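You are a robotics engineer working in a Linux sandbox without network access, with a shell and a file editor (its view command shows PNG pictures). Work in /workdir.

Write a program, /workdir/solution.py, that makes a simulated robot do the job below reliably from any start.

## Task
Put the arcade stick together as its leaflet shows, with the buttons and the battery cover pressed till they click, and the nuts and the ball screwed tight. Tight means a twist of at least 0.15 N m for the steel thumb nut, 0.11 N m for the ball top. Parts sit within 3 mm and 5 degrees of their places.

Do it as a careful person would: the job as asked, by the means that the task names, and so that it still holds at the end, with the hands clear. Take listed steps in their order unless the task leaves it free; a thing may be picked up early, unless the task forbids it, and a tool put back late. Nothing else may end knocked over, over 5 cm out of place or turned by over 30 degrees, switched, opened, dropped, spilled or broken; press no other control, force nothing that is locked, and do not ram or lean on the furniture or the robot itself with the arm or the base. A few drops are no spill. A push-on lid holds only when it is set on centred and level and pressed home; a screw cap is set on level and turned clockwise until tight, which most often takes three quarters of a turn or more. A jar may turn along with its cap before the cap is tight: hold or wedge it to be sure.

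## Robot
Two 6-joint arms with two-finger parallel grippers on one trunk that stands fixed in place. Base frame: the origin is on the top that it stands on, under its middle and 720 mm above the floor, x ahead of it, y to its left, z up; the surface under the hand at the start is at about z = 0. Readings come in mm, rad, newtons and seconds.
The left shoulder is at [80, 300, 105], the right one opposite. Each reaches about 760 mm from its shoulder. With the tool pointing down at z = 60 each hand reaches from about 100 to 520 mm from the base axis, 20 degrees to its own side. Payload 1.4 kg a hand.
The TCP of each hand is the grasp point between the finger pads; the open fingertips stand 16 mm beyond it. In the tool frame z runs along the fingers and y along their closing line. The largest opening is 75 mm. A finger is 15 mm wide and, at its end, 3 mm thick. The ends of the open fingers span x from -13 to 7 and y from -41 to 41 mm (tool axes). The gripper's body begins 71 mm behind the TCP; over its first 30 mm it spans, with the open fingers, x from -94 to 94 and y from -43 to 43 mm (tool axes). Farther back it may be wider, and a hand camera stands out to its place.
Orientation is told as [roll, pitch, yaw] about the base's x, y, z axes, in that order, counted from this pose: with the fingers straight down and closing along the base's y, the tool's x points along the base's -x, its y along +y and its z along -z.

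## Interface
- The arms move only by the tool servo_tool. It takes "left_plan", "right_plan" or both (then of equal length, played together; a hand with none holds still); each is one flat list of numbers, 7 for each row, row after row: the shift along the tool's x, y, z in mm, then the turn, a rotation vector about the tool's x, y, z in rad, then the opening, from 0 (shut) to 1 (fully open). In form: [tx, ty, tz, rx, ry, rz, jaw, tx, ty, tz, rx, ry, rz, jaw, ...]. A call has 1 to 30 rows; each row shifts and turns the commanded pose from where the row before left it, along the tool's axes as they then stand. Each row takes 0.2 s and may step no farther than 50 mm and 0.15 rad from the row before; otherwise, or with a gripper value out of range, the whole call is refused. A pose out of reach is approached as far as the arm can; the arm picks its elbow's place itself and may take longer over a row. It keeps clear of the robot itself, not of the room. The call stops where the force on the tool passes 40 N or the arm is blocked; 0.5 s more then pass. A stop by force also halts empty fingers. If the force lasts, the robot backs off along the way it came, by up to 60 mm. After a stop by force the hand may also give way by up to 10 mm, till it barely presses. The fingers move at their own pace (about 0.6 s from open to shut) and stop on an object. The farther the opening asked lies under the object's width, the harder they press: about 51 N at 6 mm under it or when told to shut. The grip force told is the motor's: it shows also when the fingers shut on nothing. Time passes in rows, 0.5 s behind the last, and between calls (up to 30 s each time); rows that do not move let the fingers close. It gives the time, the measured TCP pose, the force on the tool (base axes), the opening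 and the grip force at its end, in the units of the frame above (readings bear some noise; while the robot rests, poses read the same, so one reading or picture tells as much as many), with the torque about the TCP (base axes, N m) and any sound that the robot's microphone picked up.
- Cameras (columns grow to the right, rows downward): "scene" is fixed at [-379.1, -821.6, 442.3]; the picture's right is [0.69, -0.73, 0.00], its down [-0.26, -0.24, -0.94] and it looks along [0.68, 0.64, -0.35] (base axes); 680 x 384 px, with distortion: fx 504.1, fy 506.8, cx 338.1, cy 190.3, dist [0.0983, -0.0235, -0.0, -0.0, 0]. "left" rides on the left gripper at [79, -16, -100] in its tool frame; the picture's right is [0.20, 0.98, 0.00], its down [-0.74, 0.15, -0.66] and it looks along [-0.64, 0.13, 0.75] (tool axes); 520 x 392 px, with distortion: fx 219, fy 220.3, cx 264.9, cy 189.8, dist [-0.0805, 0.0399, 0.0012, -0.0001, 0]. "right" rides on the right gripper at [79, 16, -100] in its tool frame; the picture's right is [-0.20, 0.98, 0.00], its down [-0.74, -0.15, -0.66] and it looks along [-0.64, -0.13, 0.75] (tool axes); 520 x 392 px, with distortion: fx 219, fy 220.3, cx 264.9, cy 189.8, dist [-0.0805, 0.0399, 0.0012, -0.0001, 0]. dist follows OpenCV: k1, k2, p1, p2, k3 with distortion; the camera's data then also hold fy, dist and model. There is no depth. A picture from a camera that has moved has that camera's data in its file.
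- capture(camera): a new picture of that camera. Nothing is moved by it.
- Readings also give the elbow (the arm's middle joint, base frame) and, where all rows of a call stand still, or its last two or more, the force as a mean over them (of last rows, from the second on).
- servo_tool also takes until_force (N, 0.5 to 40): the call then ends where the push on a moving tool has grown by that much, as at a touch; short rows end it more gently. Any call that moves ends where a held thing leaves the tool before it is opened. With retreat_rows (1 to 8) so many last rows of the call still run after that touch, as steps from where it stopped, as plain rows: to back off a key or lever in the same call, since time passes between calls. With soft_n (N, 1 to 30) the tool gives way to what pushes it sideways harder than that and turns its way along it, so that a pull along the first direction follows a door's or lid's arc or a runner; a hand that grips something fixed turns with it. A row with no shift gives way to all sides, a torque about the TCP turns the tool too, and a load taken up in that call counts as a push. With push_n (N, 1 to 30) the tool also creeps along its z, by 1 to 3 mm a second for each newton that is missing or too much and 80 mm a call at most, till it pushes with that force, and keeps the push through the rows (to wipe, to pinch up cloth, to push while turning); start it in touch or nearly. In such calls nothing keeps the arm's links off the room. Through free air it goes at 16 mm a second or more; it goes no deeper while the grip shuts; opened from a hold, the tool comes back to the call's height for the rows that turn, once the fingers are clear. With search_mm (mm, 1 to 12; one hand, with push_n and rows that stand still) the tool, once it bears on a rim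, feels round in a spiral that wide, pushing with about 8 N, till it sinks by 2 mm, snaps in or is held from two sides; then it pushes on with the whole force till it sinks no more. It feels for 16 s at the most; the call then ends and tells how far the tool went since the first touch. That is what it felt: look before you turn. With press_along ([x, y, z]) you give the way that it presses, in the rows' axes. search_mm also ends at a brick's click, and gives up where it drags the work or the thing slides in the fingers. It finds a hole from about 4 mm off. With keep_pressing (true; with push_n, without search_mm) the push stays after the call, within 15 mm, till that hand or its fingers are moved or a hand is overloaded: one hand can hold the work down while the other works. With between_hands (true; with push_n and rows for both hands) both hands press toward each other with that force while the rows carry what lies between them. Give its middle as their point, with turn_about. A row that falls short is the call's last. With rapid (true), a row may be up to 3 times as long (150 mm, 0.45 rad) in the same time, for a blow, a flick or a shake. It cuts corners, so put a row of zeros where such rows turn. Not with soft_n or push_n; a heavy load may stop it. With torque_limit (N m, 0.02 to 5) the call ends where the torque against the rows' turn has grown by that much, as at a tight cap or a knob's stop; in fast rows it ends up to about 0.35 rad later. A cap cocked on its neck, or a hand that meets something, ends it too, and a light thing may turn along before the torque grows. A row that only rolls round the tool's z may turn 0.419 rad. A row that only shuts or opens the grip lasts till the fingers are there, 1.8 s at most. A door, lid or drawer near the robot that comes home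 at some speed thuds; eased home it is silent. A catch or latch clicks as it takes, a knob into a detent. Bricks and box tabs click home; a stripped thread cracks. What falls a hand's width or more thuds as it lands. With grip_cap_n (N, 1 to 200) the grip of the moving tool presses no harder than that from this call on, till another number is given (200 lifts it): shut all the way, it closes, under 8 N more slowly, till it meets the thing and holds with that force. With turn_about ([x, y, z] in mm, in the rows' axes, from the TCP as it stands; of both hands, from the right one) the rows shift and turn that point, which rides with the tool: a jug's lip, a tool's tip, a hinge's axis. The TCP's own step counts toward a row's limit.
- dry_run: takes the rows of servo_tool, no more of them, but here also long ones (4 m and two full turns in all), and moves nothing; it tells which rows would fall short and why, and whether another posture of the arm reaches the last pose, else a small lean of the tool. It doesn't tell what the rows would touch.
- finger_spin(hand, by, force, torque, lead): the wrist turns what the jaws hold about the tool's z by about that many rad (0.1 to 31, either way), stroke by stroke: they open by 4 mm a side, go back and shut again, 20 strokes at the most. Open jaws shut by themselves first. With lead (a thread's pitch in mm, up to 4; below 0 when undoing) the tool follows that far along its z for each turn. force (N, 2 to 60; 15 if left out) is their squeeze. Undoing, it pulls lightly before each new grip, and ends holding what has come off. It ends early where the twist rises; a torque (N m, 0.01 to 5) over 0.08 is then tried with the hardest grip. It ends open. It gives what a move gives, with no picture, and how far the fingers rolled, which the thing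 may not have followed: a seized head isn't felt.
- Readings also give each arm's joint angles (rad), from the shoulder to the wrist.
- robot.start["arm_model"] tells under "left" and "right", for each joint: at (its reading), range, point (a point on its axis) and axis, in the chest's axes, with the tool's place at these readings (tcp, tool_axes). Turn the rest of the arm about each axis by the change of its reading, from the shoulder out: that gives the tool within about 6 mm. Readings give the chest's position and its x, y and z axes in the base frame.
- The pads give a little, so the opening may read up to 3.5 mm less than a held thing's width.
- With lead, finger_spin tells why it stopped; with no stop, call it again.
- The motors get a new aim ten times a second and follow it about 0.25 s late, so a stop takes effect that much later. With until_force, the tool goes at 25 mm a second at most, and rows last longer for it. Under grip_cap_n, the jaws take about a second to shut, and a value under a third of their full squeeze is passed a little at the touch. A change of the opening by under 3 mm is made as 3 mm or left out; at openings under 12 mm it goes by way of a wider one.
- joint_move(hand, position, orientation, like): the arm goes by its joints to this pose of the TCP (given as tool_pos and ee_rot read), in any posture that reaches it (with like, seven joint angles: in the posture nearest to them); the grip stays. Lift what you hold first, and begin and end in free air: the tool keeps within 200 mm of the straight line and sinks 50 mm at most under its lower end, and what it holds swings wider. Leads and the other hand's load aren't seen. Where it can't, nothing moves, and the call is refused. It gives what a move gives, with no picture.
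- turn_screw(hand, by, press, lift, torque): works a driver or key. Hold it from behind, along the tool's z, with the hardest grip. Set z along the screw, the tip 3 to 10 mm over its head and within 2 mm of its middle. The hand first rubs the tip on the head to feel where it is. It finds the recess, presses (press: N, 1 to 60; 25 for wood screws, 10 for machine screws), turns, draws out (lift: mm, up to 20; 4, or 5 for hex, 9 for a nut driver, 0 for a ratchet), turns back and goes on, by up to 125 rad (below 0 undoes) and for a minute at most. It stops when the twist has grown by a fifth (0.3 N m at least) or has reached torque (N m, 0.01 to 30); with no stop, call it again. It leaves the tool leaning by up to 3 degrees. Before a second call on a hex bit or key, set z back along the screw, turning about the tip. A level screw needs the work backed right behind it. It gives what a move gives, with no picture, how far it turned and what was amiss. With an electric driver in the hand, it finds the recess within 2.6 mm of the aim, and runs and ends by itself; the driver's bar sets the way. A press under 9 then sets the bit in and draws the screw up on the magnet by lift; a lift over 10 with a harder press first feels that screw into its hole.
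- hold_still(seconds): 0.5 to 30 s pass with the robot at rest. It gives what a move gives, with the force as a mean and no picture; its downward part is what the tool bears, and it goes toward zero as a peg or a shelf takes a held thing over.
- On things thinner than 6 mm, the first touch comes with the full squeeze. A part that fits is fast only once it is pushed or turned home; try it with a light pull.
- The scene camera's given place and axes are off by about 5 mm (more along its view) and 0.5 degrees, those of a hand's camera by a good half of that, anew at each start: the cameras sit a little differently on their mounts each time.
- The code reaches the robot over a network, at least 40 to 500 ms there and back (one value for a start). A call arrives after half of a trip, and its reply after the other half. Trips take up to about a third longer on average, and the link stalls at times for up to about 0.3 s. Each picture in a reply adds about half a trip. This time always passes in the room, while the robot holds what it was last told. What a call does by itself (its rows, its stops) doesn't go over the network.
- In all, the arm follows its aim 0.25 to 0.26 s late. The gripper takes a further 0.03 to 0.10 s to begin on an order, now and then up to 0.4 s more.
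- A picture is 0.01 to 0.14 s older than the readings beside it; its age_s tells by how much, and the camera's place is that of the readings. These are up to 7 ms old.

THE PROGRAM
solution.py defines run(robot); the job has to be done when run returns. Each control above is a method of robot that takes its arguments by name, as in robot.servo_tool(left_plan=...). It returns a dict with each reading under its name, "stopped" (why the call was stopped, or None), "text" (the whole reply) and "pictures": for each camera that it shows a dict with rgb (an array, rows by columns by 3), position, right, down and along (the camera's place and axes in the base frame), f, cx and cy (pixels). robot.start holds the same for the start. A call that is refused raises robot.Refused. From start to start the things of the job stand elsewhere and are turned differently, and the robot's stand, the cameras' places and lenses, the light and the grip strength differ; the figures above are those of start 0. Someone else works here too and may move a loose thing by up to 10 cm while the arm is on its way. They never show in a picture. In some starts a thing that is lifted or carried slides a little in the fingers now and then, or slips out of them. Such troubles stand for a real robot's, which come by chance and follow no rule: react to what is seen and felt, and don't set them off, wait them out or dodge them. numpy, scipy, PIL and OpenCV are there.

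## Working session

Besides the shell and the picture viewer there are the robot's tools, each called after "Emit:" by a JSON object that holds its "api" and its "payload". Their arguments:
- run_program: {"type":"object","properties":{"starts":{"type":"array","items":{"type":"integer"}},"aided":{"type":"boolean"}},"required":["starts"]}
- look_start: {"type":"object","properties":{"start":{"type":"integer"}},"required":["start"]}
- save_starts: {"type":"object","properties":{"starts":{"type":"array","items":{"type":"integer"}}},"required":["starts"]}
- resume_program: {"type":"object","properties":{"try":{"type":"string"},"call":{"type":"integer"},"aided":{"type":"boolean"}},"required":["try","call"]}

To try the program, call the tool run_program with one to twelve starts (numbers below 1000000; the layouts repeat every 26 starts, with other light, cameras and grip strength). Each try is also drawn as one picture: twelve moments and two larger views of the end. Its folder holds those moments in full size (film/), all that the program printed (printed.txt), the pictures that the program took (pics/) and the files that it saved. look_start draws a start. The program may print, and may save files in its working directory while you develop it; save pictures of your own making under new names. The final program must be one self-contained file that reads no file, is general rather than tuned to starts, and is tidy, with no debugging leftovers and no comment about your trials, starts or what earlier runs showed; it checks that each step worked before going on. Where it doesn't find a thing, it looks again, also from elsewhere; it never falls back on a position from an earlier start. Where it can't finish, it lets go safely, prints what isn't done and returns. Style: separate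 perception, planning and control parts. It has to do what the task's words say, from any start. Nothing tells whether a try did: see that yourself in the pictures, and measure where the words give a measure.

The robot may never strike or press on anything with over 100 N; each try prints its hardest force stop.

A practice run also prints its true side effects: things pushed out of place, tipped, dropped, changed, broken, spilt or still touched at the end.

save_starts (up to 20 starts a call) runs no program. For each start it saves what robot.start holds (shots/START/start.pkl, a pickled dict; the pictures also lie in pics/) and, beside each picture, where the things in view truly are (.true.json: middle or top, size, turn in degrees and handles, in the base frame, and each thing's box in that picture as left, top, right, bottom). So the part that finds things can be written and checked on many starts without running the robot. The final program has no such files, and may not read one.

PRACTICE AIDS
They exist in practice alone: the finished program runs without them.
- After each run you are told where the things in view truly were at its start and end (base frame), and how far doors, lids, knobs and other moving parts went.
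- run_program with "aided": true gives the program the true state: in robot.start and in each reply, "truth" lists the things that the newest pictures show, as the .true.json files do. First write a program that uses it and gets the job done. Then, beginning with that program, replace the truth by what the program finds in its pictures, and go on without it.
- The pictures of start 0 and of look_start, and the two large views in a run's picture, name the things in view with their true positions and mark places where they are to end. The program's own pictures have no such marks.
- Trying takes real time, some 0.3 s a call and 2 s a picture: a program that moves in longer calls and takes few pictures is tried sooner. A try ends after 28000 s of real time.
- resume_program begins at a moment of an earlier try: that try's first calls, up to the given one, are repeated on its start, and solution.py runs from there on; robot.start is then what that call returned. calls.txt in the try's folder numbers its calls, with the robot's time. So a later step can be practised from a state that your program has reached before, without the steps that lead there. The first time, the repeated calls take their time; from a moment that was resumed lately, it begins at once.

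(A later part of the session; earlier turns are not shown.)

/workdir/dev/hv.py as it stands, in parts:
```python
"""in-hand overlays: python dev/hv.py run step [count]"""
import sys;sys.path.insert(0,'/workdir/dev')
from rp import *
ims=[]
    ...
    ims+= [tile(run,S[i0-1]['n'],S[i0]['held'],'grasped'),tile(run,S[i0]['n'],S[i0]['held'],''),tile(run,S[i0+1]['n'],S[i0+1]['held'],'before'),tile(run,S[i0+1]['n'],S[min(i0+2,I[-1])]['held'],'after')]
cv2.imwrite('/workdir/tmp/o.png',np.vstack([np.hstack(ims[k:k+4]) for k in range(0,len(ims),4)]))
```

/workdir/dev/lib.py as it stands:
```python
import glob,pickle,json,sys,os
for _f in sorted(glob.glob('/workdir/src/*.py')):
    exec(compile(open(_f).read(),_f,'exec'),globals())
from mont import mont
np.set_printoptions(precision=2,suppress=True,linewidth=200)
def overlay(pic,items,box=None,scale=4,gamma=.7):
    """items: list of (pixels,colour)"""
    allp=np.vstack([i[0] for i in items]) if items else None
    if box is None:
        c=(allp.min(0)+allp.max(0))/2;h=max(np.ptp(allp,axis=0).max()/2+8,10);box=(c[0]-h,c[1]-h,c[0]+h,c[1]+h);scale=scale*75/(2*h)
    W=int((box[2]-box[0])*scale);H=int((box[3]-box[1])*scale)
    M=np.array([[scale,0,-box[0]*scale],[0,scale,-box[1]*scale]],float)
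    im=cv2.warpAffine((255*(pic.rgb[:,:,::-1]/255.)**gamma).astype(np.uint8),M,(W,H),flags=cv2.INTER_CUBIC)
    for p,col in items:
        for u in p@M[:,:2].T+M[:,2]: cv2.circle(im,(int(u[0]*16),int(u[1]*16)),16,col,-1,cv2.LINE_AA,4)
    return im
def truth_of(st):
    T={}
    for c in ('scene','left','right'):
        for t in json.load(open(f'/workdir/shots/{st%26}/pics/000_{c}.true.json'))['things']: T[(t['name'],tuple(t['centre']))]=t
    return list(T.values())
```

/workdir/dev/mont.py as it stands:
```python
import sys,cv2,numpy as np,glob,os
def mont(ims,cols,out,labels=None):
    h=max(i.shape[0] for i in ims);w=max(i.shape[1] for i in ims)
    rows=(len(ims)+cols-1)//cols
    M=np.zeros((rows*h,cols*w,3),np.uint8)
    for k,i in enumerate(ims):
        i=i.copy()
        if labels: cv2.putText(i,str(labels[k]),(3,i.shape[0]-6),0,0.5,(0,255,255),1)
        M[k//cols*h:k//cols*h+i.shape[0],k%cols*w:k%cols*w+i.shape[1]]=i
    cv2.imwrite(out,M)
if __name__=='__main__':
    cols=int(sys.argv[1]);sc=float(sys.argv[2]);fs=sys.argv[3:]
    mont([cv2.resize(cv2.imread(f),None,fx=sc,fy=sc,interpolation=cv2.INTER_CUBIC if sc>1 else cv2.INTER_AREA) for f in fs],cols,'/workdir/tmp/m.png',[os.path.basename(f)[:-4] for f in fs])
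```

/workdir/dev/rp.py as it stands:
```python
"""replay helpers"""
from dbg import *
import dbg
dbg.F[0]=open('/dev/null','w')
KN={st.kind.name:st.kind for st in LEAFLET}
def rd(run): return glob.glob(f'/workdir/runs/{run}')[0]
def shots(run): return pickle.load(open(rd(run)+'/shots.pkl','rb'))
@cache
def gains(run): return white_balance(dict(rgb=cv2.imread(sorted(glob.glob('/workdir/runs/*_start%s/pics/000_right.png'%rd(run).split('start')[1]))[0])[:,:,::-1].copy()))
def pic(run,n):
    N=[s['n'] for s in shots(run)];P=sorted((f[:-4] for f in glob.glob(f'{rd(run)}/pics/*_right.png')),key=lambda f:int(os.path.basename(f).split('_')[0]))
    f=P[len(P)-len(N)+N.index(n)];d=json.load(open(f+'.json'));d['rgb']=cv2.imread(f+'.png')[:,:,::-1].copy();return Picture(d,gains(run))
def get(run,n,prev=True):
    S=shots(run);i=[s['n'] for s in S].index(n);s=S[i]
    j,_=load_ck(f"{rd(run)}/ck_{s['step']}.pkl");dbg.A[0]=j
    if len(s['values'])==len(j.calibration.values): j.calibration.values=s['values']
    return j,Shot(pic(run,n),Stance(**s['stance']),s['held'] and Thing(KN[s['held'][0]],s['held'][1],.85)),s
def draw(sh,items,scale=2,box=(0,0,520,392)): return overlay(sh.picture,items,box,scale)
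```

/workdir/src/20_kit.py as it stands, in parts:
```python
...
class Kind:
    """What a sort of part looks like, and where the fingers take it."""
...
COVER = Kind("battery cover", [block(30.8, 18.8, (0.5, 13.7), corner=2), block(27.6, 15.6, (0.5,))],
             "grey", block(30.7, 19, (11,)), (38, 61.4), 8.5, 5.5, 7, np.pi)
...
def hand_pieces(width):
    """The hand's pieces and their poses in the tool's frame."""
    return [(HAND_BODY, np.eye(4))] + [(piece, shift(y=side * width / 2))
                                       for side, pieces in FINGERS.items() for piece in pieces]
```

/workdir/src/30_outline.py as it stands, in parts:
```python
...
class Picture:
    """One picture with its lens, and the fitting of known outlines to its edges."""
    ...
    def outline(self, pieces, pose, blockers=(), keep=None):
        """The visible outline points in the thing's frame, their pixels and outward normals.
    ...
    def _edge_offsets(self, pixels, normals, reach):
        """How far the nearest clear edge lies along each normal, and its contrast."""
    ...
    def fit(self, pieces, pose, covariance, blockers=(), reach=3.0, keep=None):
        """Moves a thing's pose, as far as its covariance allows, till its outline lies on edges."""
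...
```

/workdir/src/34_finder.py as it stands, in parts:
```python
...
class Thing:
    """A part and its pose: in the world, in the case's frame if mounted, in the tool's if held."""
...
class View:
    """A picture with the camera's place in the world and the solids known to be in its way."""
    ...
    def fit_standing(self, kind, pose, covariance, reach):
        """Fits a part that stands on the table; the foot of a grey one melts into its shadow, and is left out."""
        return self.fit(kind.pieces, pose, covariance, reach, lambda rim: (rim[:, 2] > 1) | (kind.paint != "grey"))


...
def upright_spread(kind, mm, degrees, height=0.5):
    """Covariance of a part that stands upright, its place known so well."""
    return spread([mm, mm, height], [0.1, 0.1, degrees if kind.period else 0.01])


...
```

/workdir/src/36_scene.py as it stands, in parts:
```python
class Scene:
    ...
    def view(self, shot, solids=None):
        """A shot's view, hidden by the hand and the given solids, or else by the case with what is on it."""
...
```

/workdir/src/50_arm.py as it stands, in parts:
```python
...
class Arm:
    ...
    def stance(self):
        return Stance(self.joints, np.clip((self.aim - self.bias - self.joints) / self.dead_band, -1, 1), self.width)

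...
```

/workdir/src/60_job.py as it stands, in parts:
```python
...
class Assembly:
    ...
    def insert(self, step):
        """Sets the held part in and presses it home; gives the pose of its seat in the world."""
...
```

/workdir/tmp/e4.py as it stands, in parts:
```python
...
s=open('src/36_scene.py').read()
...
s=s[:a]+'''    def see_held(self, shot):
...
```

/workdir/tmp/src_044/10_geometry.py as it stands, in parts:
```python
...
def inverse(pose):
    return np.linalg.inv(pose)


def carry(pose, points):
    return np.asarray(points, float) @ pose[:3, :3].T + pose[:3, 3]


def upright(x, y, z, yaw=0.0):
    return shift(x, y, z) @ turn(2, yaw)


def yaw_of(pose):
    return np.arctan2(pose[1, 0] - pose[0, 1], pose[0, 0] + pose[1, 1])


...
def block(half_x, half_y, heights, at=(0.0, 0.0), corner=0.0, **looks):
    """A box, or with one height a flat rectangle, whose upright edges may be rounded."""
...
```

```bash
cd /workdir; for d in runs/052_start* runs/045_start* runs/037_start* runs/035_start*; do awk -v d=$d '/^=== 1 /{on=1} /^=== 2 /{on=0} on&&/grasp at/{g=$0} on&&/grasped/{h=$0} on&&/feel_in False/{c++} on&&/SLID/{s++} END{sub(/.*roll/,"roll",g);sub(/clear.*/,"",g);print d,"miss",c+0,"slid",s+0,g,h}' $d/debug.txt; done | sort -k3 -n | cut -c6-150; awk '/^=== 1 /{on=1} /^=== 2 /{on=0} on' runs/052_start211/debug.txt | grep -v "shot\|held same" | cut -c1-140 | sed -n 14,75p
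```

```text
035_start27 miss 0 slid 0 roll 109 lean -16  
035_start31 miss 0 slid 0 roll -55 lean -0    grasped [-0.56  0.16 15.92] axis [-0.1 -0.3] 0.95
035_start32 miss 0 slid 0 roll -61 lean -0    grasped [ 1.77  0.09 15.48] axis [ 0.1 -0.3] 0.95
035_start33 miss 0 slid 0 roll -57 lean -0    grasped [-0.08 -0.15 15.21] axis [-0.  -0.1] 0.81
035_start37 miss 0 slid 0 roll -66 lean -0    grasped [ 0.74  0.06 15.58] axis [ 0.1 -0.1] 0.95
037_start52 miss 0 slid 0 roll -37 lean -0    grasped [-0.4  -0.03 15.76] axis [-0.1 -0.2] 0.97
037_start60 miss 0 slid 1 roll -77 lean -0    grasped [-1.53 -0.33 17.34] axis [-0.3  0.5] 0.75
037_start66 miss 0 slid 0 roll -10 lean -16    grasped [-3.12 -0.11 17.  ] axis [16.   0.1] 0.98
037_start67 miss 0 slid 0 roll -70 lean -0    grasped [ 0.48 -0.05 16.98] axis [-0.1 -0.1] 0.94
037_start69 miss 0 slid 0 roll -73 lean -0    grasped [-0.61 -0.04 16.1 ] axis [0.2 0.1] 0.98
037_start71 miss 0 slid 0 roll -81 lean -0    grasped [ 0.19 -0.06 14.44] axis [ 0.2 -0.4] 0.92
037_start74 miss 0 slid 0 roll -63 lean -0    grasped [ 0.08  0.05 15.98] axis [ 0.2 -0.3] 0.98
045_start108 miss 0 slid 0 roll -59 lean -0    grasped [-0.88  0.13 15.74] axis [ 0.  -0.5] 0.95
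045_start112 miss 0 slid 0 roll -77 lean -0    grasped [-1.06 -0.01 15.65] axis [0.1 0.1] 0.95
045_start115 miss 0 slid 0  
045_start119 miss 0 slid 1 roll -87 lean -16    grasped [-4.06 -0.1  16.25] axis [15.8 -0.4] 0.68
045_start122 miss 0 slid 0 roll -67 lean -0    grasped [-2.05 -0.09 14.43] axis [ 0.2 -0.4] 0.95
045_start128 miss 0 slid 0 roll -65 lean 8    grasped [ 0.63  0.17 15.08] axis [-7.7 -0.5] 0.98
052_start245 miss 0 slid 0 roll -65 lean -0    grasped [ 0.38  0.04 15.37] axis [0.1 0.1] 0.86
052_start249 miss 0 slid 1 roll -70 lean -0    grasped [-0.98 -0.04 16.04] axis [-0.  -0.1] 0.95
052_start263 miss 0 slid 0 roll -61 lean -0    grasped [-0.14 -0.01 14.49] axis [ 0.1 -0.3] 0.98
052_start265 miss 0 slid 0 roll -55 lean -0    grasped [-0.73 -0.01 14.09] axis [-0.1 -0.2] 0.97
052_start266 miss 0 slid 0 roll -62 lean -0    grasped [-0.68  0.04 15.67] axis [-0.1 -0.1] 1.00
052_start317 miss 0 slid 0 roll -55 lean -0    grasped [-1.62 -0.02 14.67] axis [ 0.2 -0.3] 0.98
035_start29 miss 1 slid 0 roll -61 lean -0    grasped [-1.11  0.05 15.54] axis [-0.1 -0.2] 0.98
035_start36 miss 1 slid 0 roll -48 lean -0    grasped [-0.33  0.05 14.92] axis [ 0.3 -0.2] 1.00
045_start118 miss 1 slid 0 roll -10 lean -16    grasped [-2.99 -0.15 17.08] axis [16.1 -0. ] 0.80
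052_start300 miss 1 slid 0 roll -10 lean -16    grasped [-2.92 -0.14 16.  ] axis [16.   0.1] 0.97
035_start35 miss 2 slid 0 roll -47 lean -0    grasped [ 1.05  0.06 16.24] axis [-0.1 -0. ] 0.95
035_start38 miss 2 slid 1 roll -44 lean -0    grasped [-0.92  0.13 14.69] axis [ 0.1 -0.1] 0.97
035_start42 miss 2 slid 3 roll -42 lean -0    grasped [ 0.96  0.03 15.73] axis [-0.1  0.1] 0.94
035_start44 miss 2 slid 0 roll -67 lean -0    grasped [ 0.8  -0.13 15.58] axis [ 0.  -0.2] 0.90
035_start50 miss 2 slid 0 roll -64 lean 8    grasped [ 1.91  0.04 15.85] axis [-7.8 -0.1] 1.00
037_start65 miss 2 slid 0 roll 54 lean -0    grasped [ 0.66  0.07 16.28] axis [-0.1 -0.1] 0.90
052_start119 miss 2 slid 0 roll -70 lean -0    grasped [-0.29 -0.1  16.39] axis [ 0.  -0.2] 0.97
037_start56 miss 5 slid 1 roll -59 lean -0    grasped [-0.23  0.02 14.76] axis [ 0.1 -0. ] 0.95
037_start72 miss 6 slid 1 roll -54 lean -0    grasped [-1.67 -0.03 15.46] axis [0.2 0.1] 0.97
037_start73 miss 7 slid 0 roll 113 lean 8    grasped [ 0.36  0.08 18.07] axis [-7.8 -0.3] 0.98
052_start120 miss 7 slid 2 roll -42 lean -0    grasped [-0.15  0.04 16.64] axis [ 0.1 -0.1] 0.95
052_start272 miss 7 slid 3 roll -43 lean -0    grasped [-0.03  0.11 15.47] axis [ 0.1 -0. ] 0.84
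045_start125 miss 8 slid 0 roll 113 lean 8    grasped [ 0.05  0.03 16.69] axis [-7.9  0.2] 1.00
052_start299 miss 11 slid 2 roll 54 lean -0    grasped [ 1.23  0.1  17.11] axis [-0.5 -0.3] 0.90
037_start54 miss 13 slid 1 roll 48 lean -0    grasped [-1.14 -0.15 14.98] axis [0.5 0.2] 0.93
045_start123 miss 13 slid 1 roll -81 lean -0    grasped [ 0.33  0.29 15.27] axis [-0.  -0.3] 0.89
052_start211 miss 13 slid 3 roll -61 lean -0    grasped [ 0.83  0.12 15.15] axis [ 0.  -0.3] 0.98
045_start120 miss 16 slid 3 roll -22 lean 8    grasped [ 1.03  0.07 16.05] axis [-7.9  0.1] 0.97
    #112 t161 n2 tcp [ 219.  -450.2   16.8] y-104 F [-0.2 -0.7  1.4] Mz 0.02 w 50.4 g 0.0  
  settled 1.3 0.6
    #114 t163 n1 tcp [ 219.2 -449.4   15.2] y-104 F [-0.5 -0.2  1.5] Mz 0.02 w 37.8 g 34.9 {'grip_cap_n': 40.0} 
  grasped [ 0.83  0.12 15.15] axis [ 0.  -0.3] 0.98
    #117 t166 n3 tcp [ 219.4 -450.4   30. ] y-104 F [ 0.6  0.  -1.1] Mz -0.01 w 37.8 g 34.7  
    #119 t174 n30 tcp [ 335.9 -200.3  148.8] y81 F [-1.6 -0.7 -2.1] Mz 0.01 w 37.8 g 34.5 part [ 3.4 -1.5 87.7]  
  case [-0.28  0.15  0.07 -0.01 -0.01 -0.  ] places 1
  held SLID [ 1.08  0.19 14.15] axis [-2.5 -0.2] 0.78
    #122 t177 n5 tcp [ 339.  -198.7   81.1] y81 F [0.5 0.6 1.3] Mz -0.02 w 37.8 g 35.2 part [ 1.   1.4 20.9]  
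  case [ 0.33  0.51  0.06 -0.02 -0.01 -0.15] places 1
    #125 t179 n1 tcp [ 338.4 -199.3   73.4] y81 F [1.3 2.2 2.2] Mz -0.03 w 37.8 g 34.6 part [ 1.6  0.7 13.2]  
    #127 t181 n1 tcp [ 338.9 -197.6   73. ] y81 F [ 0.8  0.  -0.7] Mz -0.04 w 37.8 g 34.4 part [-0.2  0.9 12.8]  
  settled 0.5 -0.3
    #129 t184 n3 tcp [ 339.  -198.2   69.4] y81 F [1.9 2.1 9.7] Mz -0.01 w 37.8 g 35.3 part [0.4 1.2 9.2]  
  feel_in False
    #130 t184 n1 tcp [ 335.9 -199.2   77.4] y81 F [ 0.  -0.8 -1.4] Mz -0.02 w 37.8 g 34.7 part [ 1.9 -1.9 17.2]  
  case [-0.35  0.18  0.04 -0.02 -0.   -0.05] places 1
    #133 t187 n1 tcp [ 340.3 -197.6   74.3] y81 F [0.8 0.2 0.6] Mz 0.0 w 37.8 g 34.7 part [-0.5  2.4 14.1]  
    #136 t190 n1 tcp [ 338.2 -198.5   73.5] y81 F [-1.7 -0.5 -1. ] Mz 0.01 w 37.8 g 35.2 part [ 0.8  0.4 13.3]  
    #138 t192 n1 tcp [ 338.7 -197.1   73.6] y81 F [ 1.3 -0.7 -0.4] Mz 0.0 w 37.8 g 35.0 part [-0.6  0.7 13.4]  
  settled 0.5 0.4
    #140 t194 n4 tcp [ 339.3 -197.5   69.7] y81 F [2.3 1.5 9.5] Mz -0.05 w 37.8 g 35.1 part [-0.4  1.4  9.5]  
  feel_in False
    #141 t195 n1 tcp [ 338.5 -199.1   80.9] y81 F [ 0.1 -0.5 -1.4] Mz -0.03 w 37.8 g 35.1 part [ 1.4  0.7 20.7]  
  case [ 0.26  0.3   0.09 -0.02 -0.   -0.11] places 1
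    #144 t198 n1 tcp [ 339.1 -199.7   73.2] y82 F [1.3 1.4 0.1] Mz -0.04 w 37.8 g 34.8 part [ 1.9  1.4 13.1]  
  settled 0.8 -0.4
    #147 t201 n3 tcp [ 338.3 -199.3   69.3] y81 F [1.6 0.3 8.5] Mz 0.04 w 37.8 g 34.6 part [1.5 0.5 9.1]  
  feel_in False
    #148 t202 n1 tcp [ 336.5 -198.6   77.6] y81 F [ 0.6 -1.2 -1.6] Mz 0.08 w 37.8 g 34.2 part [ 1.3 -1.4 17.5]  
  case [-0.64 -0.45  0.13 -0.02 -0.01  0.09] places 1
    #151 t204 n1 tcp [ 339.6 -194.5   74.3] y82 F [0.7 0.  1.9] Mz -0.01 w 37.8 g 34.9 part [-3.3  1.3 14.1]  
    #153 t206 n1 tcp [ 338.1 -195.5   73.8] y82 F [ 0.8  0.2 -1.3] Mz 0.02 w 37.8 g 35.1 part [-2.1 -0.2 13.6]  
  settled 0.3 0.5
    #155 t209 n4 tcp [ 339.  -196.6   68.7] y81 F [1.5 1.4 8. ] Mz -0.03 w 37.8 g 34.1 part [-1.2  1.   8.5]  
  feel_in False
    #156 t210 n1 tcp [ 336.4 -196.    80.6] y81 F [ 2.   1.2 -0.3] Mz 0.08 w 37.8 g 34.8 part [-1.3 -1.7 20.4]  
  case [-0.44  0.19 -0.07  0.01  0.    0.  ] places 1
    #159 t212 n2 tcp [ 339.7 -197.4   74. ] y81 F [-0.1  0.3  0.9] Mz -0.02 w 37.8 g 34.7 part [-0.4  1.8 13.8]  
  settled 0.8 0.9
    #161 t215 n4 tcp [ 338.9 -196.6   69.6] y82 F [ 2.3  1.3 10. ] Mz 0.01 w 37.8 g 34.4 part [-1.1  0.9  9.4]  
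  feel_in False
    #162 t216 n1 tcp [ 337.9 -198.2   77.8] y82 F [ 0.3  1.  -0.8] Mz -0.01 w 37.8 g 34.7 part [ 0.7  0.  17.7]  
  case [-0.24  0.07  0.12 -0.02  0.   -0.02] places 1
    #165 t218 n1 tcp [ 338.5 -197.1   73.6] y81 F [1.4 0.7 0.3] Mz 0.03 w 37.8 g 34.5 part [-0.6  0.6 13.4]  
    #167 t220 n1 tcp [ 337.8 -197.2   73.2] y81 F [-0.3 -1.2 -0.6] Mz -0.01 w 37.8 g 34.7 part [-0.3 -0.2 13. ]  
    #169 t222 n1 tcp [ 337.9 -196.8   73.4] y81 F [ 0.5 -0.2 -0.3] Mz 0.02 w 37.8 g 34.7 part [-0.7 -0.1 13.2]  
    #171 t224 n1 tcp [ 337.9 -196.8   73.4] y81 F [ 1.1  0.5 -0.3] Mz 0.0 w 37.8 g 34.9 part [-0.7 -0.1 13.2]  
    #173 t226 n1 tcp [ 337.9 -196.7   73.4] y81 F [0.6 0.3 0. ] Mz 0.04 w 37.8 g 34.8 part [-0.8 -0.1 13.2]  
  settled 0.8 0.1
    #175 t228 n4 tcp [ 338.3 -196.9   68.2] y81 F [0.9 2.5 7.3] Mz 0.0 w 37.8 g 35.4 part [-0.7  0.3  8. ]  
    #176 t230 n3 tcp [ 338.  -196.8   68.5] y81 F [-1.  -0.2  6.1] Mz -0.01 w 37.8 g 34.9 part [-0.8  0.   8.3]  
  feel_in False
    #177 t230 n1 tcp [ 338.1 -197.1   78. ] y81 F [ 0.  -0.1 -1.2] Mz -0.03 w 37.8 g 34.7 part [-0.4  0.1 17.8]  
  case [-0.17 -0.01  0.1  -0.02  0.   -0.04] places 1
    #180 t233 n1 tcp [ 339.5 -196.1   74.1] y82 F [-0.8  0.6  0.9] Mz -0.03 w 37.8 g 34.6 part [-1.7  1.4 13.9]  
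  settled 0.7 0.7
    #182 t236 n4 tcp [ 339.  -196.8   69.9] y81 F [1.5 0.5 9.4] Mz -0.04 w 37.8 g 34.9 part [-0.9  1.   9.7]  
  feel_in False
    #183 t236 n1 tcp [ 338.1 -197.8   79.8] y81 F [ 0.  -0.1 -2. ] Mz -0.02 w 37.8 g 34.7 part [ 0.3  0.1 19.7]  
  case [ 0.12  0.26 -0.01 -0.01 -0.01 -0.04] places 1
  held SLID [ 1.   0.2 12.8] axis [-2.5 -0.2] 0.77
```

```bash
cd /workdir; cat > dev/cv.py <<'E'
"""sequence of pecks of one step"""
import sys,re,glob
step=sys.argv[1]
for d in sorted(sum((glob.glob('/workdir/runs/'+p) for p in sys.argv[2:]),[])):
    t=open(d+'/debug.txt').read()
    m=re.search(r'=== %s .*?(?==== |\Z)'%step,t,re.S)
    if not m: continue
    out=[];last=None
    for l in m.group(0).split('\n'):
        p=re.search(r'part \[(.*?)\]',l)
        if p: last=[float(x) for x in p.group(1).split()]
        if 'feel_in' in l: out.append('%s(%.1f,%.1f,%.0f)'%('OK' if 'True' in l else '',*last))
        if 'SLID' in l or 'grasped' in l: out.append('<'+re.sub(r'\s+',' ',l.replace('held','').replace('axis','').strip())+'>')
        if 'TROUBLE' in l: out.append('TROUBLE')
    print(d.split('/')[-1],*out,'END',last)
E
python dev/cv.py 1 '052_*' '045_*' '037_*'
```

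```text
037_start52 <grasped [-0.4 -0.03 15.76] [-0.1 -0.2] 0.97> OK(0.8,-0.3,1) END [-1.7, -1.5, -2.2]
037_start54 <grasped [-5.74 -0.77 16.29] [ 0.3 -0.2] 0.90> <grasped [-1.14 -0.15 14.98] [0.5 0.2] 0.93> (-2.3,0.8,8) <SLID [-0.86 0.09 13.99] [-2.1 0.1] 0.79> (0.4,0.1,10) (-0.4,1.2,10) (-1.7,1.5,9) (0.0,1.5,10) (0.5,-0.3,10) (1.5,1.2,9) (0.5,-0.3,10) (2.5,1.7,9) (-0.5,-0.4,9) (-2.4,2.5,9) (-0.2,-1.3,9) (-1.2,0.0,9) OK(1.7,-1.8,4) END [0.1, -1.7, -2.3]
037_start56 <grasped [-0.23 0.02 14.76] [ 0.1 -0. ] 0.95> <SLID [ 0.45 0.17 13.74] [-2.6 -0.1] 0.80> (1.3,1.5,10) (-0.7,1.6,9) (1.5,1.1,9) (-1.0,0.3,9) (0.5,1.4,9) OK(-0.1,-0.8,2) END [0.9, -0.5, -0.2]
037_start60 <grasped [-1.53 -0.33 17.34] [-0.3 0.5] 0.75> <SLID [ 0.02 -0.05 15.74] [-1. 0.2] 0.75> OK(1.1,0.6,2) END [0.3, -0.4, -1.8]
037_start65 <grasped [ 0.66 0.07 16.28] [-0.1 -0.1] 0.90> (3.9,-1.2,8) (0.5,3.3,8) OK(0.3,-0.6,1) END [0.1, -0.7, -2.2]
037_start66 <grasped [-3.12 -0.11 17. ] [16. 0.1] 0.98> OK(0.1,0.2,3) END [-2.4, 0.2, -3.6]
037_start67 <grasped [ 0.48 -0.05 16.98] [-0.1 -0.1] 0.94> OK(-0.1,-0.2,1) END [-1.2, -1.0, -1.6]
037_start69 <grasped [-0.61 -0.04 16.1 ] [0.2 0.1] 0.98> OK(1.3,0.6,2) END [-0.0, -0.6, -1.7]
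037_start71 <grasped [ 0.19 -0.06 14.44] [ 0.2 -0.4] 0.92> OK(0.3,-0.2,2) END [-1.8, -1.4, -2.6]
037_start72 <grasped [-1.67 -0.03 15.46] [0.2 0.1] 0.97> <SLID [-1.65 0.06 14.39] [0.2 0.2] 0.93> (-0.2,0.3,9) (0.0,0.4,9) (0.9,-0.6,9) (-0.8,1.0,9) (-0.6,1.4,9) (0.3,0.1,9) OK(0.7,0.6,2) END [-0.6, -0.2, 0.1]
037_start73 <grasped [ 0.36 0.08 18.07] [-7.8 -0.3] 0.98> (0.1,-1.8,8) (-0.2,2.0,8) (0.1,0.4,8) (-3.6,0.4,8) (0.5,1.2,8) (0.8,-0.7,8) (-2.3,0.8,8) OK(1.5,-1.8,3) END [0.3, -1.7, -2.1]
037_start74 <grasped [ 0.08 0.05 15.98] [ 0.2 -0.3] 0.98> OK(0.7,-0.2,1) END [1.0, -0.4, -1.7]
045_start108 <grasped [-0.88 0.13 15.74] [ 0. -0.5] 0.95> OK(-0.1,-0.3,1) END [-0.2, -0.5, -1.0]
045_start112 <grasped [-1.06 -0.01 15.65] [0.1 0.1] 0.95> OK(0.4,0.4,1) END [-1.3, -0.8, -1.8]
045_start115 TROUBLE TROUBLE TROUBLE TROUBLE TROUBLE TROUBLE TROUBLE TROUBLE TROUBLE TROUBLE TROUBLE TROUBLE TROUBLE TROUBLE TROUBLE TROUBLE TROUBLE TROUBLE TROUBLE END None
045_start118 <grasped [-2.99 -0.15 17.08] [16.1 -0. ] 0.80> (0.2,1.7,7) OK(1.1,1.2,3) END [-2.7, -0.1, -4.1]
045_start119 <grasped [-20.91 1.69 26.6 ] [-23.2 -0.3] 0.00> <grasped [-4.06 -0.1 16.25] [15.8 -0.4] 0.68> <SLID [-2.27 0.14 14.81] [13.7 -0.1] 0.80> OK(0.8,0.4,3) END [-1.4, 0.1, -1.1]
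045_start120 TROUBLE <grasped [-0.13 0.08 14.6 ] [ 0.2 -0.2] 0.97> (-0.1,2.1,8) <SLID [ 0.96 0.26 12.71] [-3.5 -0.3] 0.71> (0.1,0.1,12) (-0.2,-0.5,12) (-0.5,0.9,12) (-0.8,1.3,11) (0.1,-1.7,11) (-1.7,2.0,11) (0.8,-1.8,11) (1.7,2.5,11) (-0.4,-0.3,10) (-0.9,3.3,11) (1.1,-0.7,10) <SLID [ 0.43 0.2 13.78] [-4.2 -0.3] 0.72> (-1.5,0.8,10) (1.6,-0.7,9) TROUBLE <grasped [ 1.03 0.07 16.05] [-7.9 0.1] 0.97> <SLID [ 0.11 -0.06 16.51] [-8.7 0.2] 0.77> (1.8,3.0,8) (0.8,1.8,8) OK(1.7,0.3,3) END [0.4, -0.5, -1.7]
045_start122 <grasped [-2.05 -0.09 14.43] [ 0.2 -0.4] 0.95> OK(0.3,0.1,1) END [-2.2, -1.4, -2.6]
045_start123 <grasped [ 0.33 0.29 15.27] [-0. -0.3] 0.89> (-0.4,0.8,9) <SLID [ 1.49 0.31 13.57] [-3.9 -0.5] 0.71> (-0.6,0.7,12) (1.8,1.1,12) (-0.8,2.0,12) (1.3,1.1,11) (1.6,0.2,11) (0.9,1.1,11) (1.2,-0.0,10) (3.2,1.6,10) (-0.9,-1.2,10) (-0.2,3.5,10) (0.0,-1.6,10) (-1.7,0.3,10) OK(1.9,-0.9,2) END [1.7, -1.2, -0.8]
045_start125 <grasped [ 0.05 0.03 16.69] [-7.9 0.2] 1.00> (-1.4,-0.4,8) (-0.6,0.9,8) (-0.2,0.0,8) (0.1,-2.0,8) (1.6,0.6,8) (-0.8,-2.2,8) (-2.3,0.8,8) (-1.1,-1.0,8) OK(1.5,-0.7,1) END [-0.4, -1.5, -2.0]
045_start128 <grasped [ 0.63 0.17 15.08] [-7.7 -0.5] 0.98> OK(-0.1,0.9,5) END [1.7, -0.4, -2.0]
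052_start119 <grasped [-0.29 -0.1 16.39] [ 0. -0.2] 0.97> (-0.6,2.6,8) (-1.0,1.5,8) OK(0.1,0.4,2) END [-1.6, -1.0, -1.6]
052_start120 <grasped [-0.15 0.04 16.64] [ 0.1 -0.1] 0.95> (0.6,1.7,9) (-0.0,1.9,9) (0.4,1.1,8) <SLID [-0.18 0.15 15.32] [ 0. -0.1] 0.86> (-0.9,0.9,10) <SLID [-0.27 0.23 16.5 ] [-0. -0.1] 0.83> (0.6,3.3,9) (-1.2,0.0,9) (-0.1,1.7,9) OK(1.6,-0.2,2) END [-1.0, -1.8, -1.3]
052_start211 <grasped [ 0.83 0.12 15.15] [ 0. -0.3] 0.98> <SLID [ 1.08 0.19 14.15] [-2.5 -0.2] 0.78> (0.4,1.2,9) (-0.4,1.4,10) (1.5,0.5,9) (-1.2,1.0,8) (-1.1,0.9,9) (-0.8,0.0,8) (-0.9,1.0,10) <SLID [ 1. 0.2 12.8] [-2.5 -0.2] 0.77> (-0.6,-0.3,9) <SLID [ 1.65 0.24 14.13] [-7. -0.3] 0.80> (1.3,0.9,9) (-2.1,-0.1,9) (-0.3,2.7,8) (-1.3,-3.5,9) (-4.0,2.1,9) OK(1.3,0.3,2) END [0.2, -0.7, -1.1]
052_start245 <grasped [ 0.38 0.04 15.37] [0.1 0.1] 0.86> OK(0.5,0.1,2) END [-0.4, -0.4, -0.6]
052_start249 <grasped [-0.98 -0.04 16.04] [-0. -0.1] 0.95> <SLID [-0.95 0.12 20.31] [-0. -0.1] 0.97> OK(0.6,0.4,2) END [0.4, -0.0, -0.7]
052_start263 <grasped [-0.14 -0.01 14.49] [ 0.1 -0.3] 0.98> OK(0.3,-0.2,2) END [-0.8, -0.7, -1.5]
052_start265 <grasped [-0.73 -0.01 14.09] [-0.1 -0.2] 0.97> OK(0.7,0.1,2) END [-0.9, -1.0, -1.8]
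052_start266 <grasped [-0.68 0.04 15.67] [-0.1 -0.1] 1.00> OK(0.2,-0.2,2) END [-1.1, -0.8, -1.5]
052_start272 <grasped [-0.03 0.11 15.47] [ 0.1 -0. ] 0.84> <SLID [ 1.09 0.35 13.87] [-3.3 -0. ] 0.76> (-0.5,0.2,10) (-0.6,0.4,10) (-0.6,0.4,10) (-0.5,0.4,9) <SLID [ 1.06 0.34 12.83] [-3.4 -0. ] 0.83> (-1.5,3.4,10) (-1.9,-0.3,10) (-0.5,0.1,9) <SLID [ 1.03 0.34 11.51] [-3.4 -0. ] 0.69> OK(0.3,-1.2,5) END [0.5, -3.3, 0.2]
052_start299 <grasped [ 1.23 0.1 17.11] [-0.5 -0.3] 0.90> (0.6,-0.0,8) (1.3,1.0,8) (0.1,0.8,8) (-0.8,0.5,8) (0.9,1.3,8) (-2.6,-0.3,8) <SLID [ 1.01 0.18 16.04] [-0.6 -0.3] 0.88> (-2.5,0.8,9) (0.3,-0.9,10) (3.0,1.8,9) <SLID [ 0.83 0.1 17.13] [-2.6 -0.1] 0.79> (-2.6,-1.1,9) (-0.1,1.7,9) OK(0.2,-1.7,3) END [0.1, -0.7, -2.5]
052_start300 <grasped [-2.92 -0.14 16. ] [16. 0.1] 0.97> (-0.5,0.8,8) OK(0.6,-0.0,2) END [-3.1, -0.0, -3.9]
052_start317 <grasped [-1.62 -0.02 14.67] [ 0.2 -0.3] 0.98> OK(2.0,0.6,1) END [-0.1, -0.8, -1.6]
```

```bash
cd /workdir; cat dev/hv.py; cat > dev/t54.py <<'E'
"""cover in hand: first pictures with the grasped pose"""
import sys;sys.path.insert(0,'/workdir/dev')
from rp import *
rows=[]
for run in sys.argv[1:]:
    S=[s for s in shots(run) if s['step']==1];H=[s for s in S if s['held']]
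    g=S[[s['n'] for s in S].index(H[0]['n'])-1];ims=[]
    for s in (g,H[0],H[1]):
        j,sh,_=get(run,s['n']);held=Thing(COVER,H[0]['held'][1]);sh.held=None;v=j.scene.view(sh,())
        tool=j.calibration.tool(sh.stance.joints,sh.stance.drive)
        pts,px,n=v.picture.outline(COVER.pieces,v.back@tool@held.pose,v.blockers)
        off,con=v.picture._edge_offsets(px,n,1.5);ok=(abs(off)<.8)&(con>2.8)
        im=overlay(v.picture,[(px[ok],(0,255,0)),(px[~ok&(con>2.8)],(0,0,255)),(px[con<=2.8],(255,0,0))],None,6,.6);im=cv2.resize(im,(420,420));cv2.putText(im,'%s %.2f'%(run,ok.mean()),(5,20),0,.6,(255,255,255));ims.append(im)
    rows.append(np.hstack(ims))
cv2.imwrite('/workdir/tmp/o.png',np.vstack(rows))
E
cd dev; OMP_NUM_THREADS=1 python t54.py 052_start211 052_start272 052_start263
```

```text
"""in-hand overlays: python dev/hv.py run step [count]"""
import sys;sys.path.insert(0,'/workdir/dev')
from rp import *
ims=[]
def tile(run,n,held,txt):
    j,sh,_=get(run,n);cal=j.calibration;kind=KN[held[0]]
    tool=cal.tool(sh.stance.joints,sh.stance.drive);pose=tool@held[1]
    v=j.scene.view(sh,());blk=[b for b in v.blockers if b[0] not in kind.pieces]
    pts,px,n_=sh.picture.outline(kind.pieces,v.back@pose,blk)
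    c=np.round((px.min(0)+px.max(0))/2);h=max(45,np.ptp(px,axis=0).max()/2+10);box=(c[0]-h,c[1]-h,c[0]+h,c[1]+h)
    im=overlay(sh.picture,[(px,(255,0,255))],box,380/2/h);im=cv2.resize(im,(380,380));cv2.putText(im,f'{run[4:]} {n} {txt}',(4,16),0,.5,(255,255,255));return im
for a in sys.argv[1:]:
    run,step=a.split(':');S=shots(run);I=[i for i,s in enumerate(S) if s['step']==int(step) and s['held']];i0=I[0]
    ims+= [tile(run,S[i0-1]['n'],S[i0]['held'],'grasped'),tile(run,S[i0]['n'],S[i0]['held'],''),tile(run,S[i0+1]['n'],S[i0+1]['held'],'before'),tile(run,S[i0+1]['n'],S[min(i0+2,I[-1])]['held'],'after')]
cv2.imwrite('/workdir/tmp/o.png',np.vstack([np.hstack(ims[k:k+4]) for k in range(0,len(ims),4)]))
```

View /workdir/tmp/o.png

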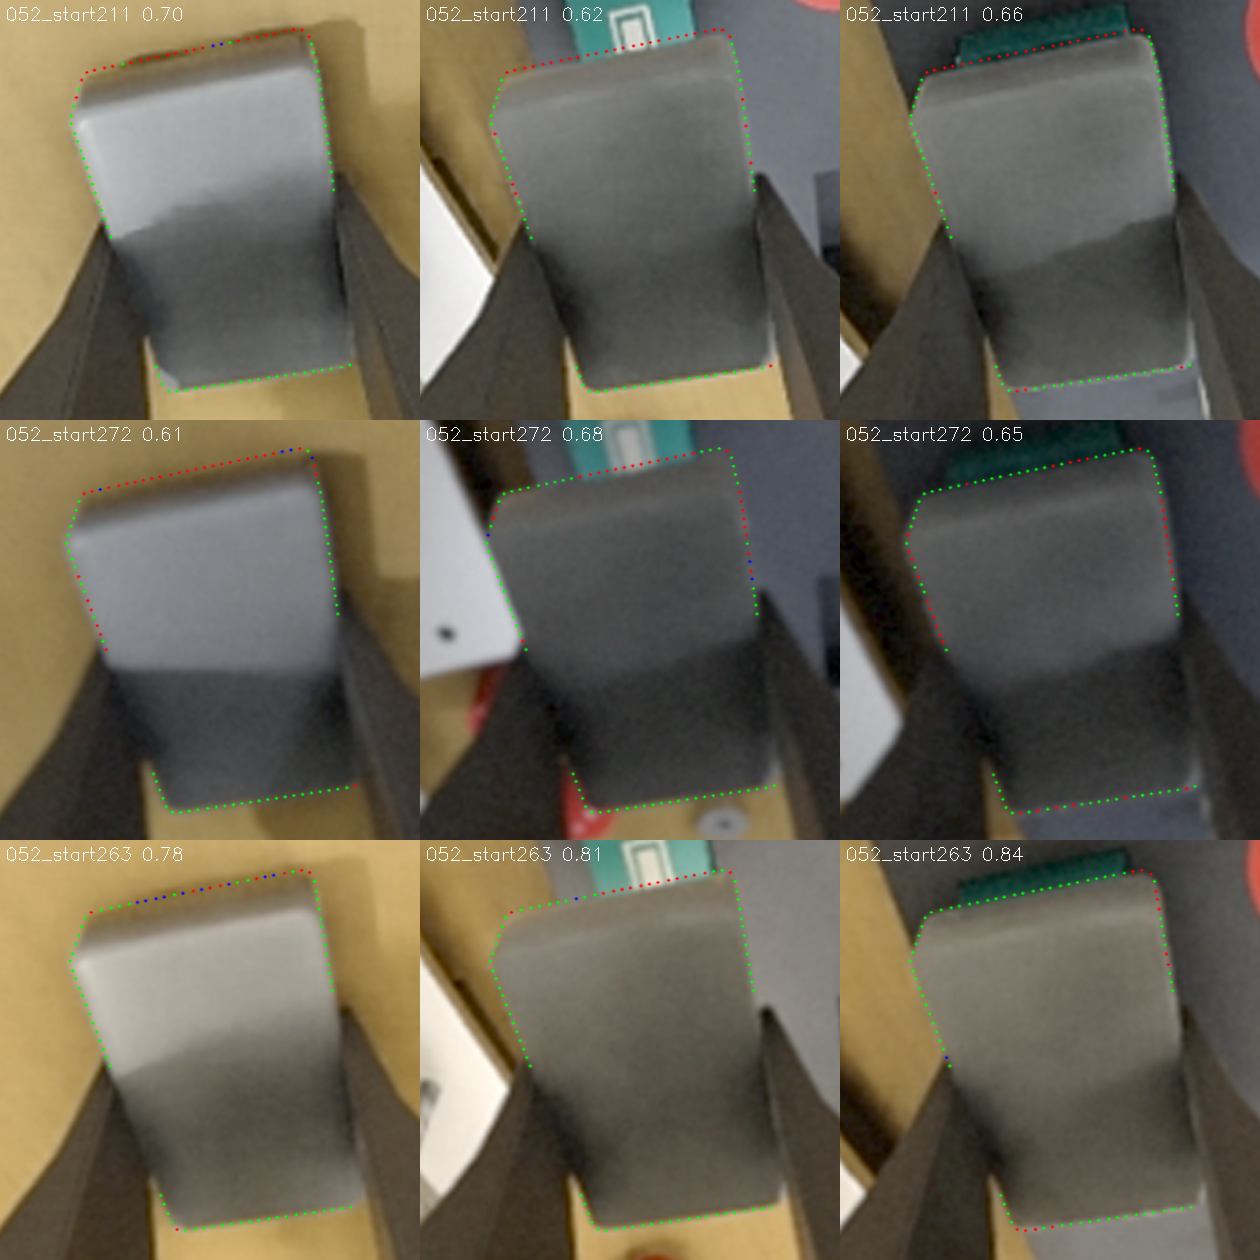

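```bash
cd /workdir; cat > dev/t55.py <<'E'
"""collect cover shots: grasped shot + first two in-hand shots, with the state"""
import sys;sys.path.insert(0,'/workdir/dev')
from rp import *
out=[]
for d in sorted(sum((glob.glob('/workdir/runs/'+p) for p in sys.argv[2:]),[])):
    run=os.path.basename(d);A=shots(run)
    for step in map(int,sys.argv[1].split(',')):
        S=[s for s in A if s['step']==step];H=[s for s in S if s['held']]
        if len(H)<2 or not os.path.exists(f'{d}/ck_{step}.pkl'): continue
        i=[s['n'] for s in S].index(H[0]['n']);g=S[i-1];rec=[]
        for s in (g,H[0],H[1]):
            j,sh,_=get(run,s['n']);tool=j.calibration.tool(sh.stance.joints,sh.stance.drive);case=j.calibration.case()
            rec.append((sh.picture,sh.stance,tool,j.calibration.seat(),case))
        out.append((run,step,H[0]['held'][1],rec))
pickle.dump([(r,st,h,[(dict(rgb=p.rgb,f=p.focal[0],fy=p.focal[1],cx=p.middle[0],cy=p.middle[1],dist=p.dist),p.gains,s.__dict__,t,se,c) for p,s,t,se,c in rec]) for r,st,h,rec in out],open('/workdir/tmp/held.pkl','wb'))
print(len(out))
E
cat > dev/t56.py <<'E'
import sys;sys.path.insert(0,'/workdir/dev')
from lib import *
D=pickle.load(open('/workdir/tmp/held.pkl','rb'))
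def view(r):
    d,g,s,tool,seat,case=r;hand=[(p,tool@q) for p,q in hand_pieces(s['width'])];return View(Picture(d,g),tool@seat,hand),tool
def test(kind,verbose=False):
    R=[];SUP=[];DP=[]
    for run,st,h,rec in D:
        if abs(h[0,2])>.05: continue
        v,tool=view(rec[0]);p=tool@h;p=upright(*p[:2,3],0,yaw_of(p))
        f=v.fit_standing(kind,p,upright_spread(kind,2,2,.2),4.);held=inverse(tool)@f.pose;DP.append((held-h)[:3,3])
        for r in rec[1:]:
            v,tool=view(r);pts,px,n=v.picture.outline(kind.pieces,v.back@tool@held,v.blockers)
            off,con=v.picture._edge_offsets(px,n,2.);q=carry(held,pts)-held[:3,3];ok=con>4
            sel=[(q[:,0]>28)&(abs(q[:,1])<14),(q[:,0]<-28)&(abs(q[:,1])<14),(q[:,1]>17)&(abs(q[:,0])<26),(q[:,1]<-17)&(abs(q[:,0])<26)]
            R.append([np.median(off[s&ok]) if (s&ok).sum()>4 else np.nan for s in sel]);SUP.append(((abs(off)<.8)&(con>2.8)).mean())
    print('near far +y -y',np.nanmedian(R,0),'sd',np.nanstd(R,0),'support',np.percentile(SUP,[5,25,50]),'dpose',np.median(DP,0))
def mk(pieces): return Kind('c',pieces,'grey',COVER.face,(38,61.4),8.5,5.5,7,np.pi)
if __name__=='__main__':
    test(COVER)
    for hx,hy,z0,z1 in ((30.8,18.8,1.2,13.7),(30.8,18.8,1.2,13.3),(30.5,18.7,1.,13.5),(30.5,18.5,.5,13.7)):
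        print(hx,hy,z0,z1);k=mk([block(hx,hy,(z0,z1),corner=2),block(27.6,15.6,(z0,))])
        View.fit_standing=lambda self,kind,pose,cov,reach:self.fit(kind.pieces,pose,cov,reach,lambda rim:rim[:,2]>2)
        test(k)
E
cd dev; export OMP_NUM_THREADS=1; python t55.py 1 '052_*' '037_*' '035_*'; python t56.py
```

```text
35
near far +y -y [-0.71 -0.26  0.51  0.11] sd [0.71 0.35 0.44 0.42] support [0.41 0.64 0.74] dpose [ 0. -0. -0.]
30.8 18.8 1.2 13.7
near far +y -y [-0.24 -0.25  0.48  0.13] sd [0.56 0.34 0.41 0.42] support [0.39 0.73 0.85] dpose [ 0. -0. -0.]
30.8 18.8 1.2 13.3
near far +y -y [ 0.36 -0.2   0.61  0.17] sd [0.43 0.35 0.5  0.45] support [0.41 0.74 0.83] dpose [-0.3  -0.07 -0.07]
30.5 18.7 1.0 13.5
near far +y -y [ 0.62 -0.18  0.77  0.24] sd [0.48 0.35 0.54 0.55] support [0.37 0.52 0.66] dpose [-0.3  -0.07 -0.13]
30.5 18.5 0.5 13.7
near far +y -y [ 0.06 -0.23  0.87  0.5 ] sd [0.51 0.35 0.63 0.73] support [0.34 0.6  0.7 ] dpose [-0.13 -0.1  -0.08]
```

```bash
cd /workdir/dev; cat > t57.py <<'E'
from t56 import *
for hx,hy,z0,z1,c in ((30.4,18.9,0.,13.7,2),(30.4,19.,0.,13.7,2),(30.5,19.,0.3,13.7,2),(30.5,19.,0.3,13.7,3),(30.5,19.1,0.3,13.7,1.2)):
    print(hx,hy,z0,z1,c);test(mk([block(hx,hy,(z0,z1),corner=c),block(27.6,15.6,(z0,))]))
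E
OMP_NUM_THREADS=1 python t57.py
```

```text
30.4 18.9 0.0 13.7 2
near far +y -y [ 0.1  -0.17  0.39 -0.05] sd [0.43 0.34 0.39 0.31] support [0.42 0.81 0.91] dpose [-0.3   0.01 -0.  ]
30.4 19.0 0.0 13.7 2
near far +y -y [ 0.18 -0.18  0.23 -0.18] sd [0.43 0.35 0.35 0.29] support [0.39 0.82 0.9 ] dpose [-0.4   0.02  0.08]
30.5 19.0 0.3 13.7 2
near far +y -y [ 0.15 -0.21  0.22 -0.15] sd [0.47 0.35 0.36 0.29] support [0.42 0.85 0.92] dpose [-0.35  0.02  0.1 ]
30.5 19.0 0.3 13.7 3
near far +y -y [-0.08 -0.2   0.23 -0.15] sd [0.6  0.35 0.36 0.38] support [0.41 0.77 0.86] dpose [-0.27  0.01  0.06]
30.5 19.1 0.3 13.7 1.2
near far +y -y [ 0.37 -0.29  0.05 -0.22] sd [0.51 0.34 0.38 0.32] support [0.55 0.75 0.82] dpose [-0.55  0.05  0.23]
```

```bash
cd /workdir/dev; python - <<'E'
import pickle
R=sum((pickle.load(open(f'/workdir/tmp/a_{p}.pkl','rb')) for p in (0,1)),[])
for r in sorted((r for r in R if r[1]=='battery cover' and not r[4] and r[5]),key=lambda r:-r[3])[:6]: print(r,[(q[1],q[2],round(q[3],2)) for q in R if q[0]==r[0] and q[4] and q[1] in('battery cover','joystick unit')])
for r in sorted((r for r in R if r[1] in('red button','ball top') and not r[4] and r[5]),key=lambda r:-r[3])[:8]: print(r,[(q[1],round(q[3],2)) for q in R if q[0]==r[0] and q[4] and q[1] in('red button','ball top')])
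E
```

```text
('052_start245', 'battery cover', array([ 499., -103.]), np.float64(0.9423076923077746), False, ['joystick unit']) [('battery cover', array([ 285., -404.]), np.float64(0.97)), ('joystick unit', array([ 492., -157.]), np.float64(0.95))]
('052_start249', 'battery cover', array([ 427., -321.]), np.float64(0.6986301369853151), False, ['joystick unit']) [('battery cover', array([ 228., -399.]), np.float64(0.98)), ('joystick unit', array([ 418., -277.]), np.float64(0.9))]
('045_start119', 'battery cover', array([ 427., -321.]), np.float64(0.6778523489923282), False, ['joystick unit']) [('battery cover', array([ 227., -399.]), np.float64(0.98)), ('joystick unit', array([ 418., -277.]), np.float64(0.91))]
('052_start119', 'battery cover', array([ 427., -320.]), np.float64(0.6351351351343694), False, ['joystick unit']) [('battery cover', array([ 228., -399.]), np.float64(0.98)), ('joystick unit', array([ 418., -277.]), np.float64(0.91))]
('045_start122', 'battery cover', array([ 421., -102.]), np.float64(0.613445378150965), False, ['joystick unit']) [('battery cover', array([ 201., -428.]), np.float64(0.97)), ('joystick unit', array([ 408., -149.]), np.float64(0.76))]
('037_start67', 'battery cover', array([ 427., -321.]), np.float64(0.6027397260262799), False, ['joystick unit']) [('battery cover', array([ 227., -399.]), np.float64(0.99)), ('joystick unit', array([ 418., -277.]), np.float64(0.89))]
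('037_start66', 'ball top', array([ 281., -405.]), np.float64(0.8466257668709449), False, ['red button']) [('red button', np.float64(0.91)), ('ball top', np.float64(1.0))]
('037_start54', 'ball top', array([ 254., -355.]), np.float64(0.8411764705881853), False, ['red button']) [('red button', np.float64(0.96)), ('ball top', np.float64(0.99))]
('052_start266', 'red button', array([392., -36.]), np.float64(0.8367346938776412), False, ['ball top']) [('red button', np.float64(0.9)), ('ball top', np.float64(1.0))]
('045_start122', 'red button', array([364., -28.]), np.float64(0.8356164383565127), False, ['ball top']) [('red button', np.float64(0.87)), ('ball top', np.float64(1.0))]
('045_start128', 'ball top', array([ 350., -336.]), np.float64(0.8270270270267114), False, ['red button']) [('red button', np.float64(0.9)), ('ball top', np.float64(0.97))]
('052_start299', 'ball top', array([ 334., -341.]), np.float64(0.8260869565216516), False, ['red button']) [('red button', np.float64(0.88)), ('ball top', np.float64(1.0))]
('037_start52', 'red button', array([391., -48.]), np.float64(0.8235294117648012), False, ['ball top']) [('red button', np.float64(0.97)), ('ball top', np.float64(0.99))]
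('045_start125', 'red button', array([420.,  -9.]), np.float64(0.8106060606061084), False, ['ball top']) [('red button', np.float64(0.88)), ('ball top', np.float64(0.99))]
```

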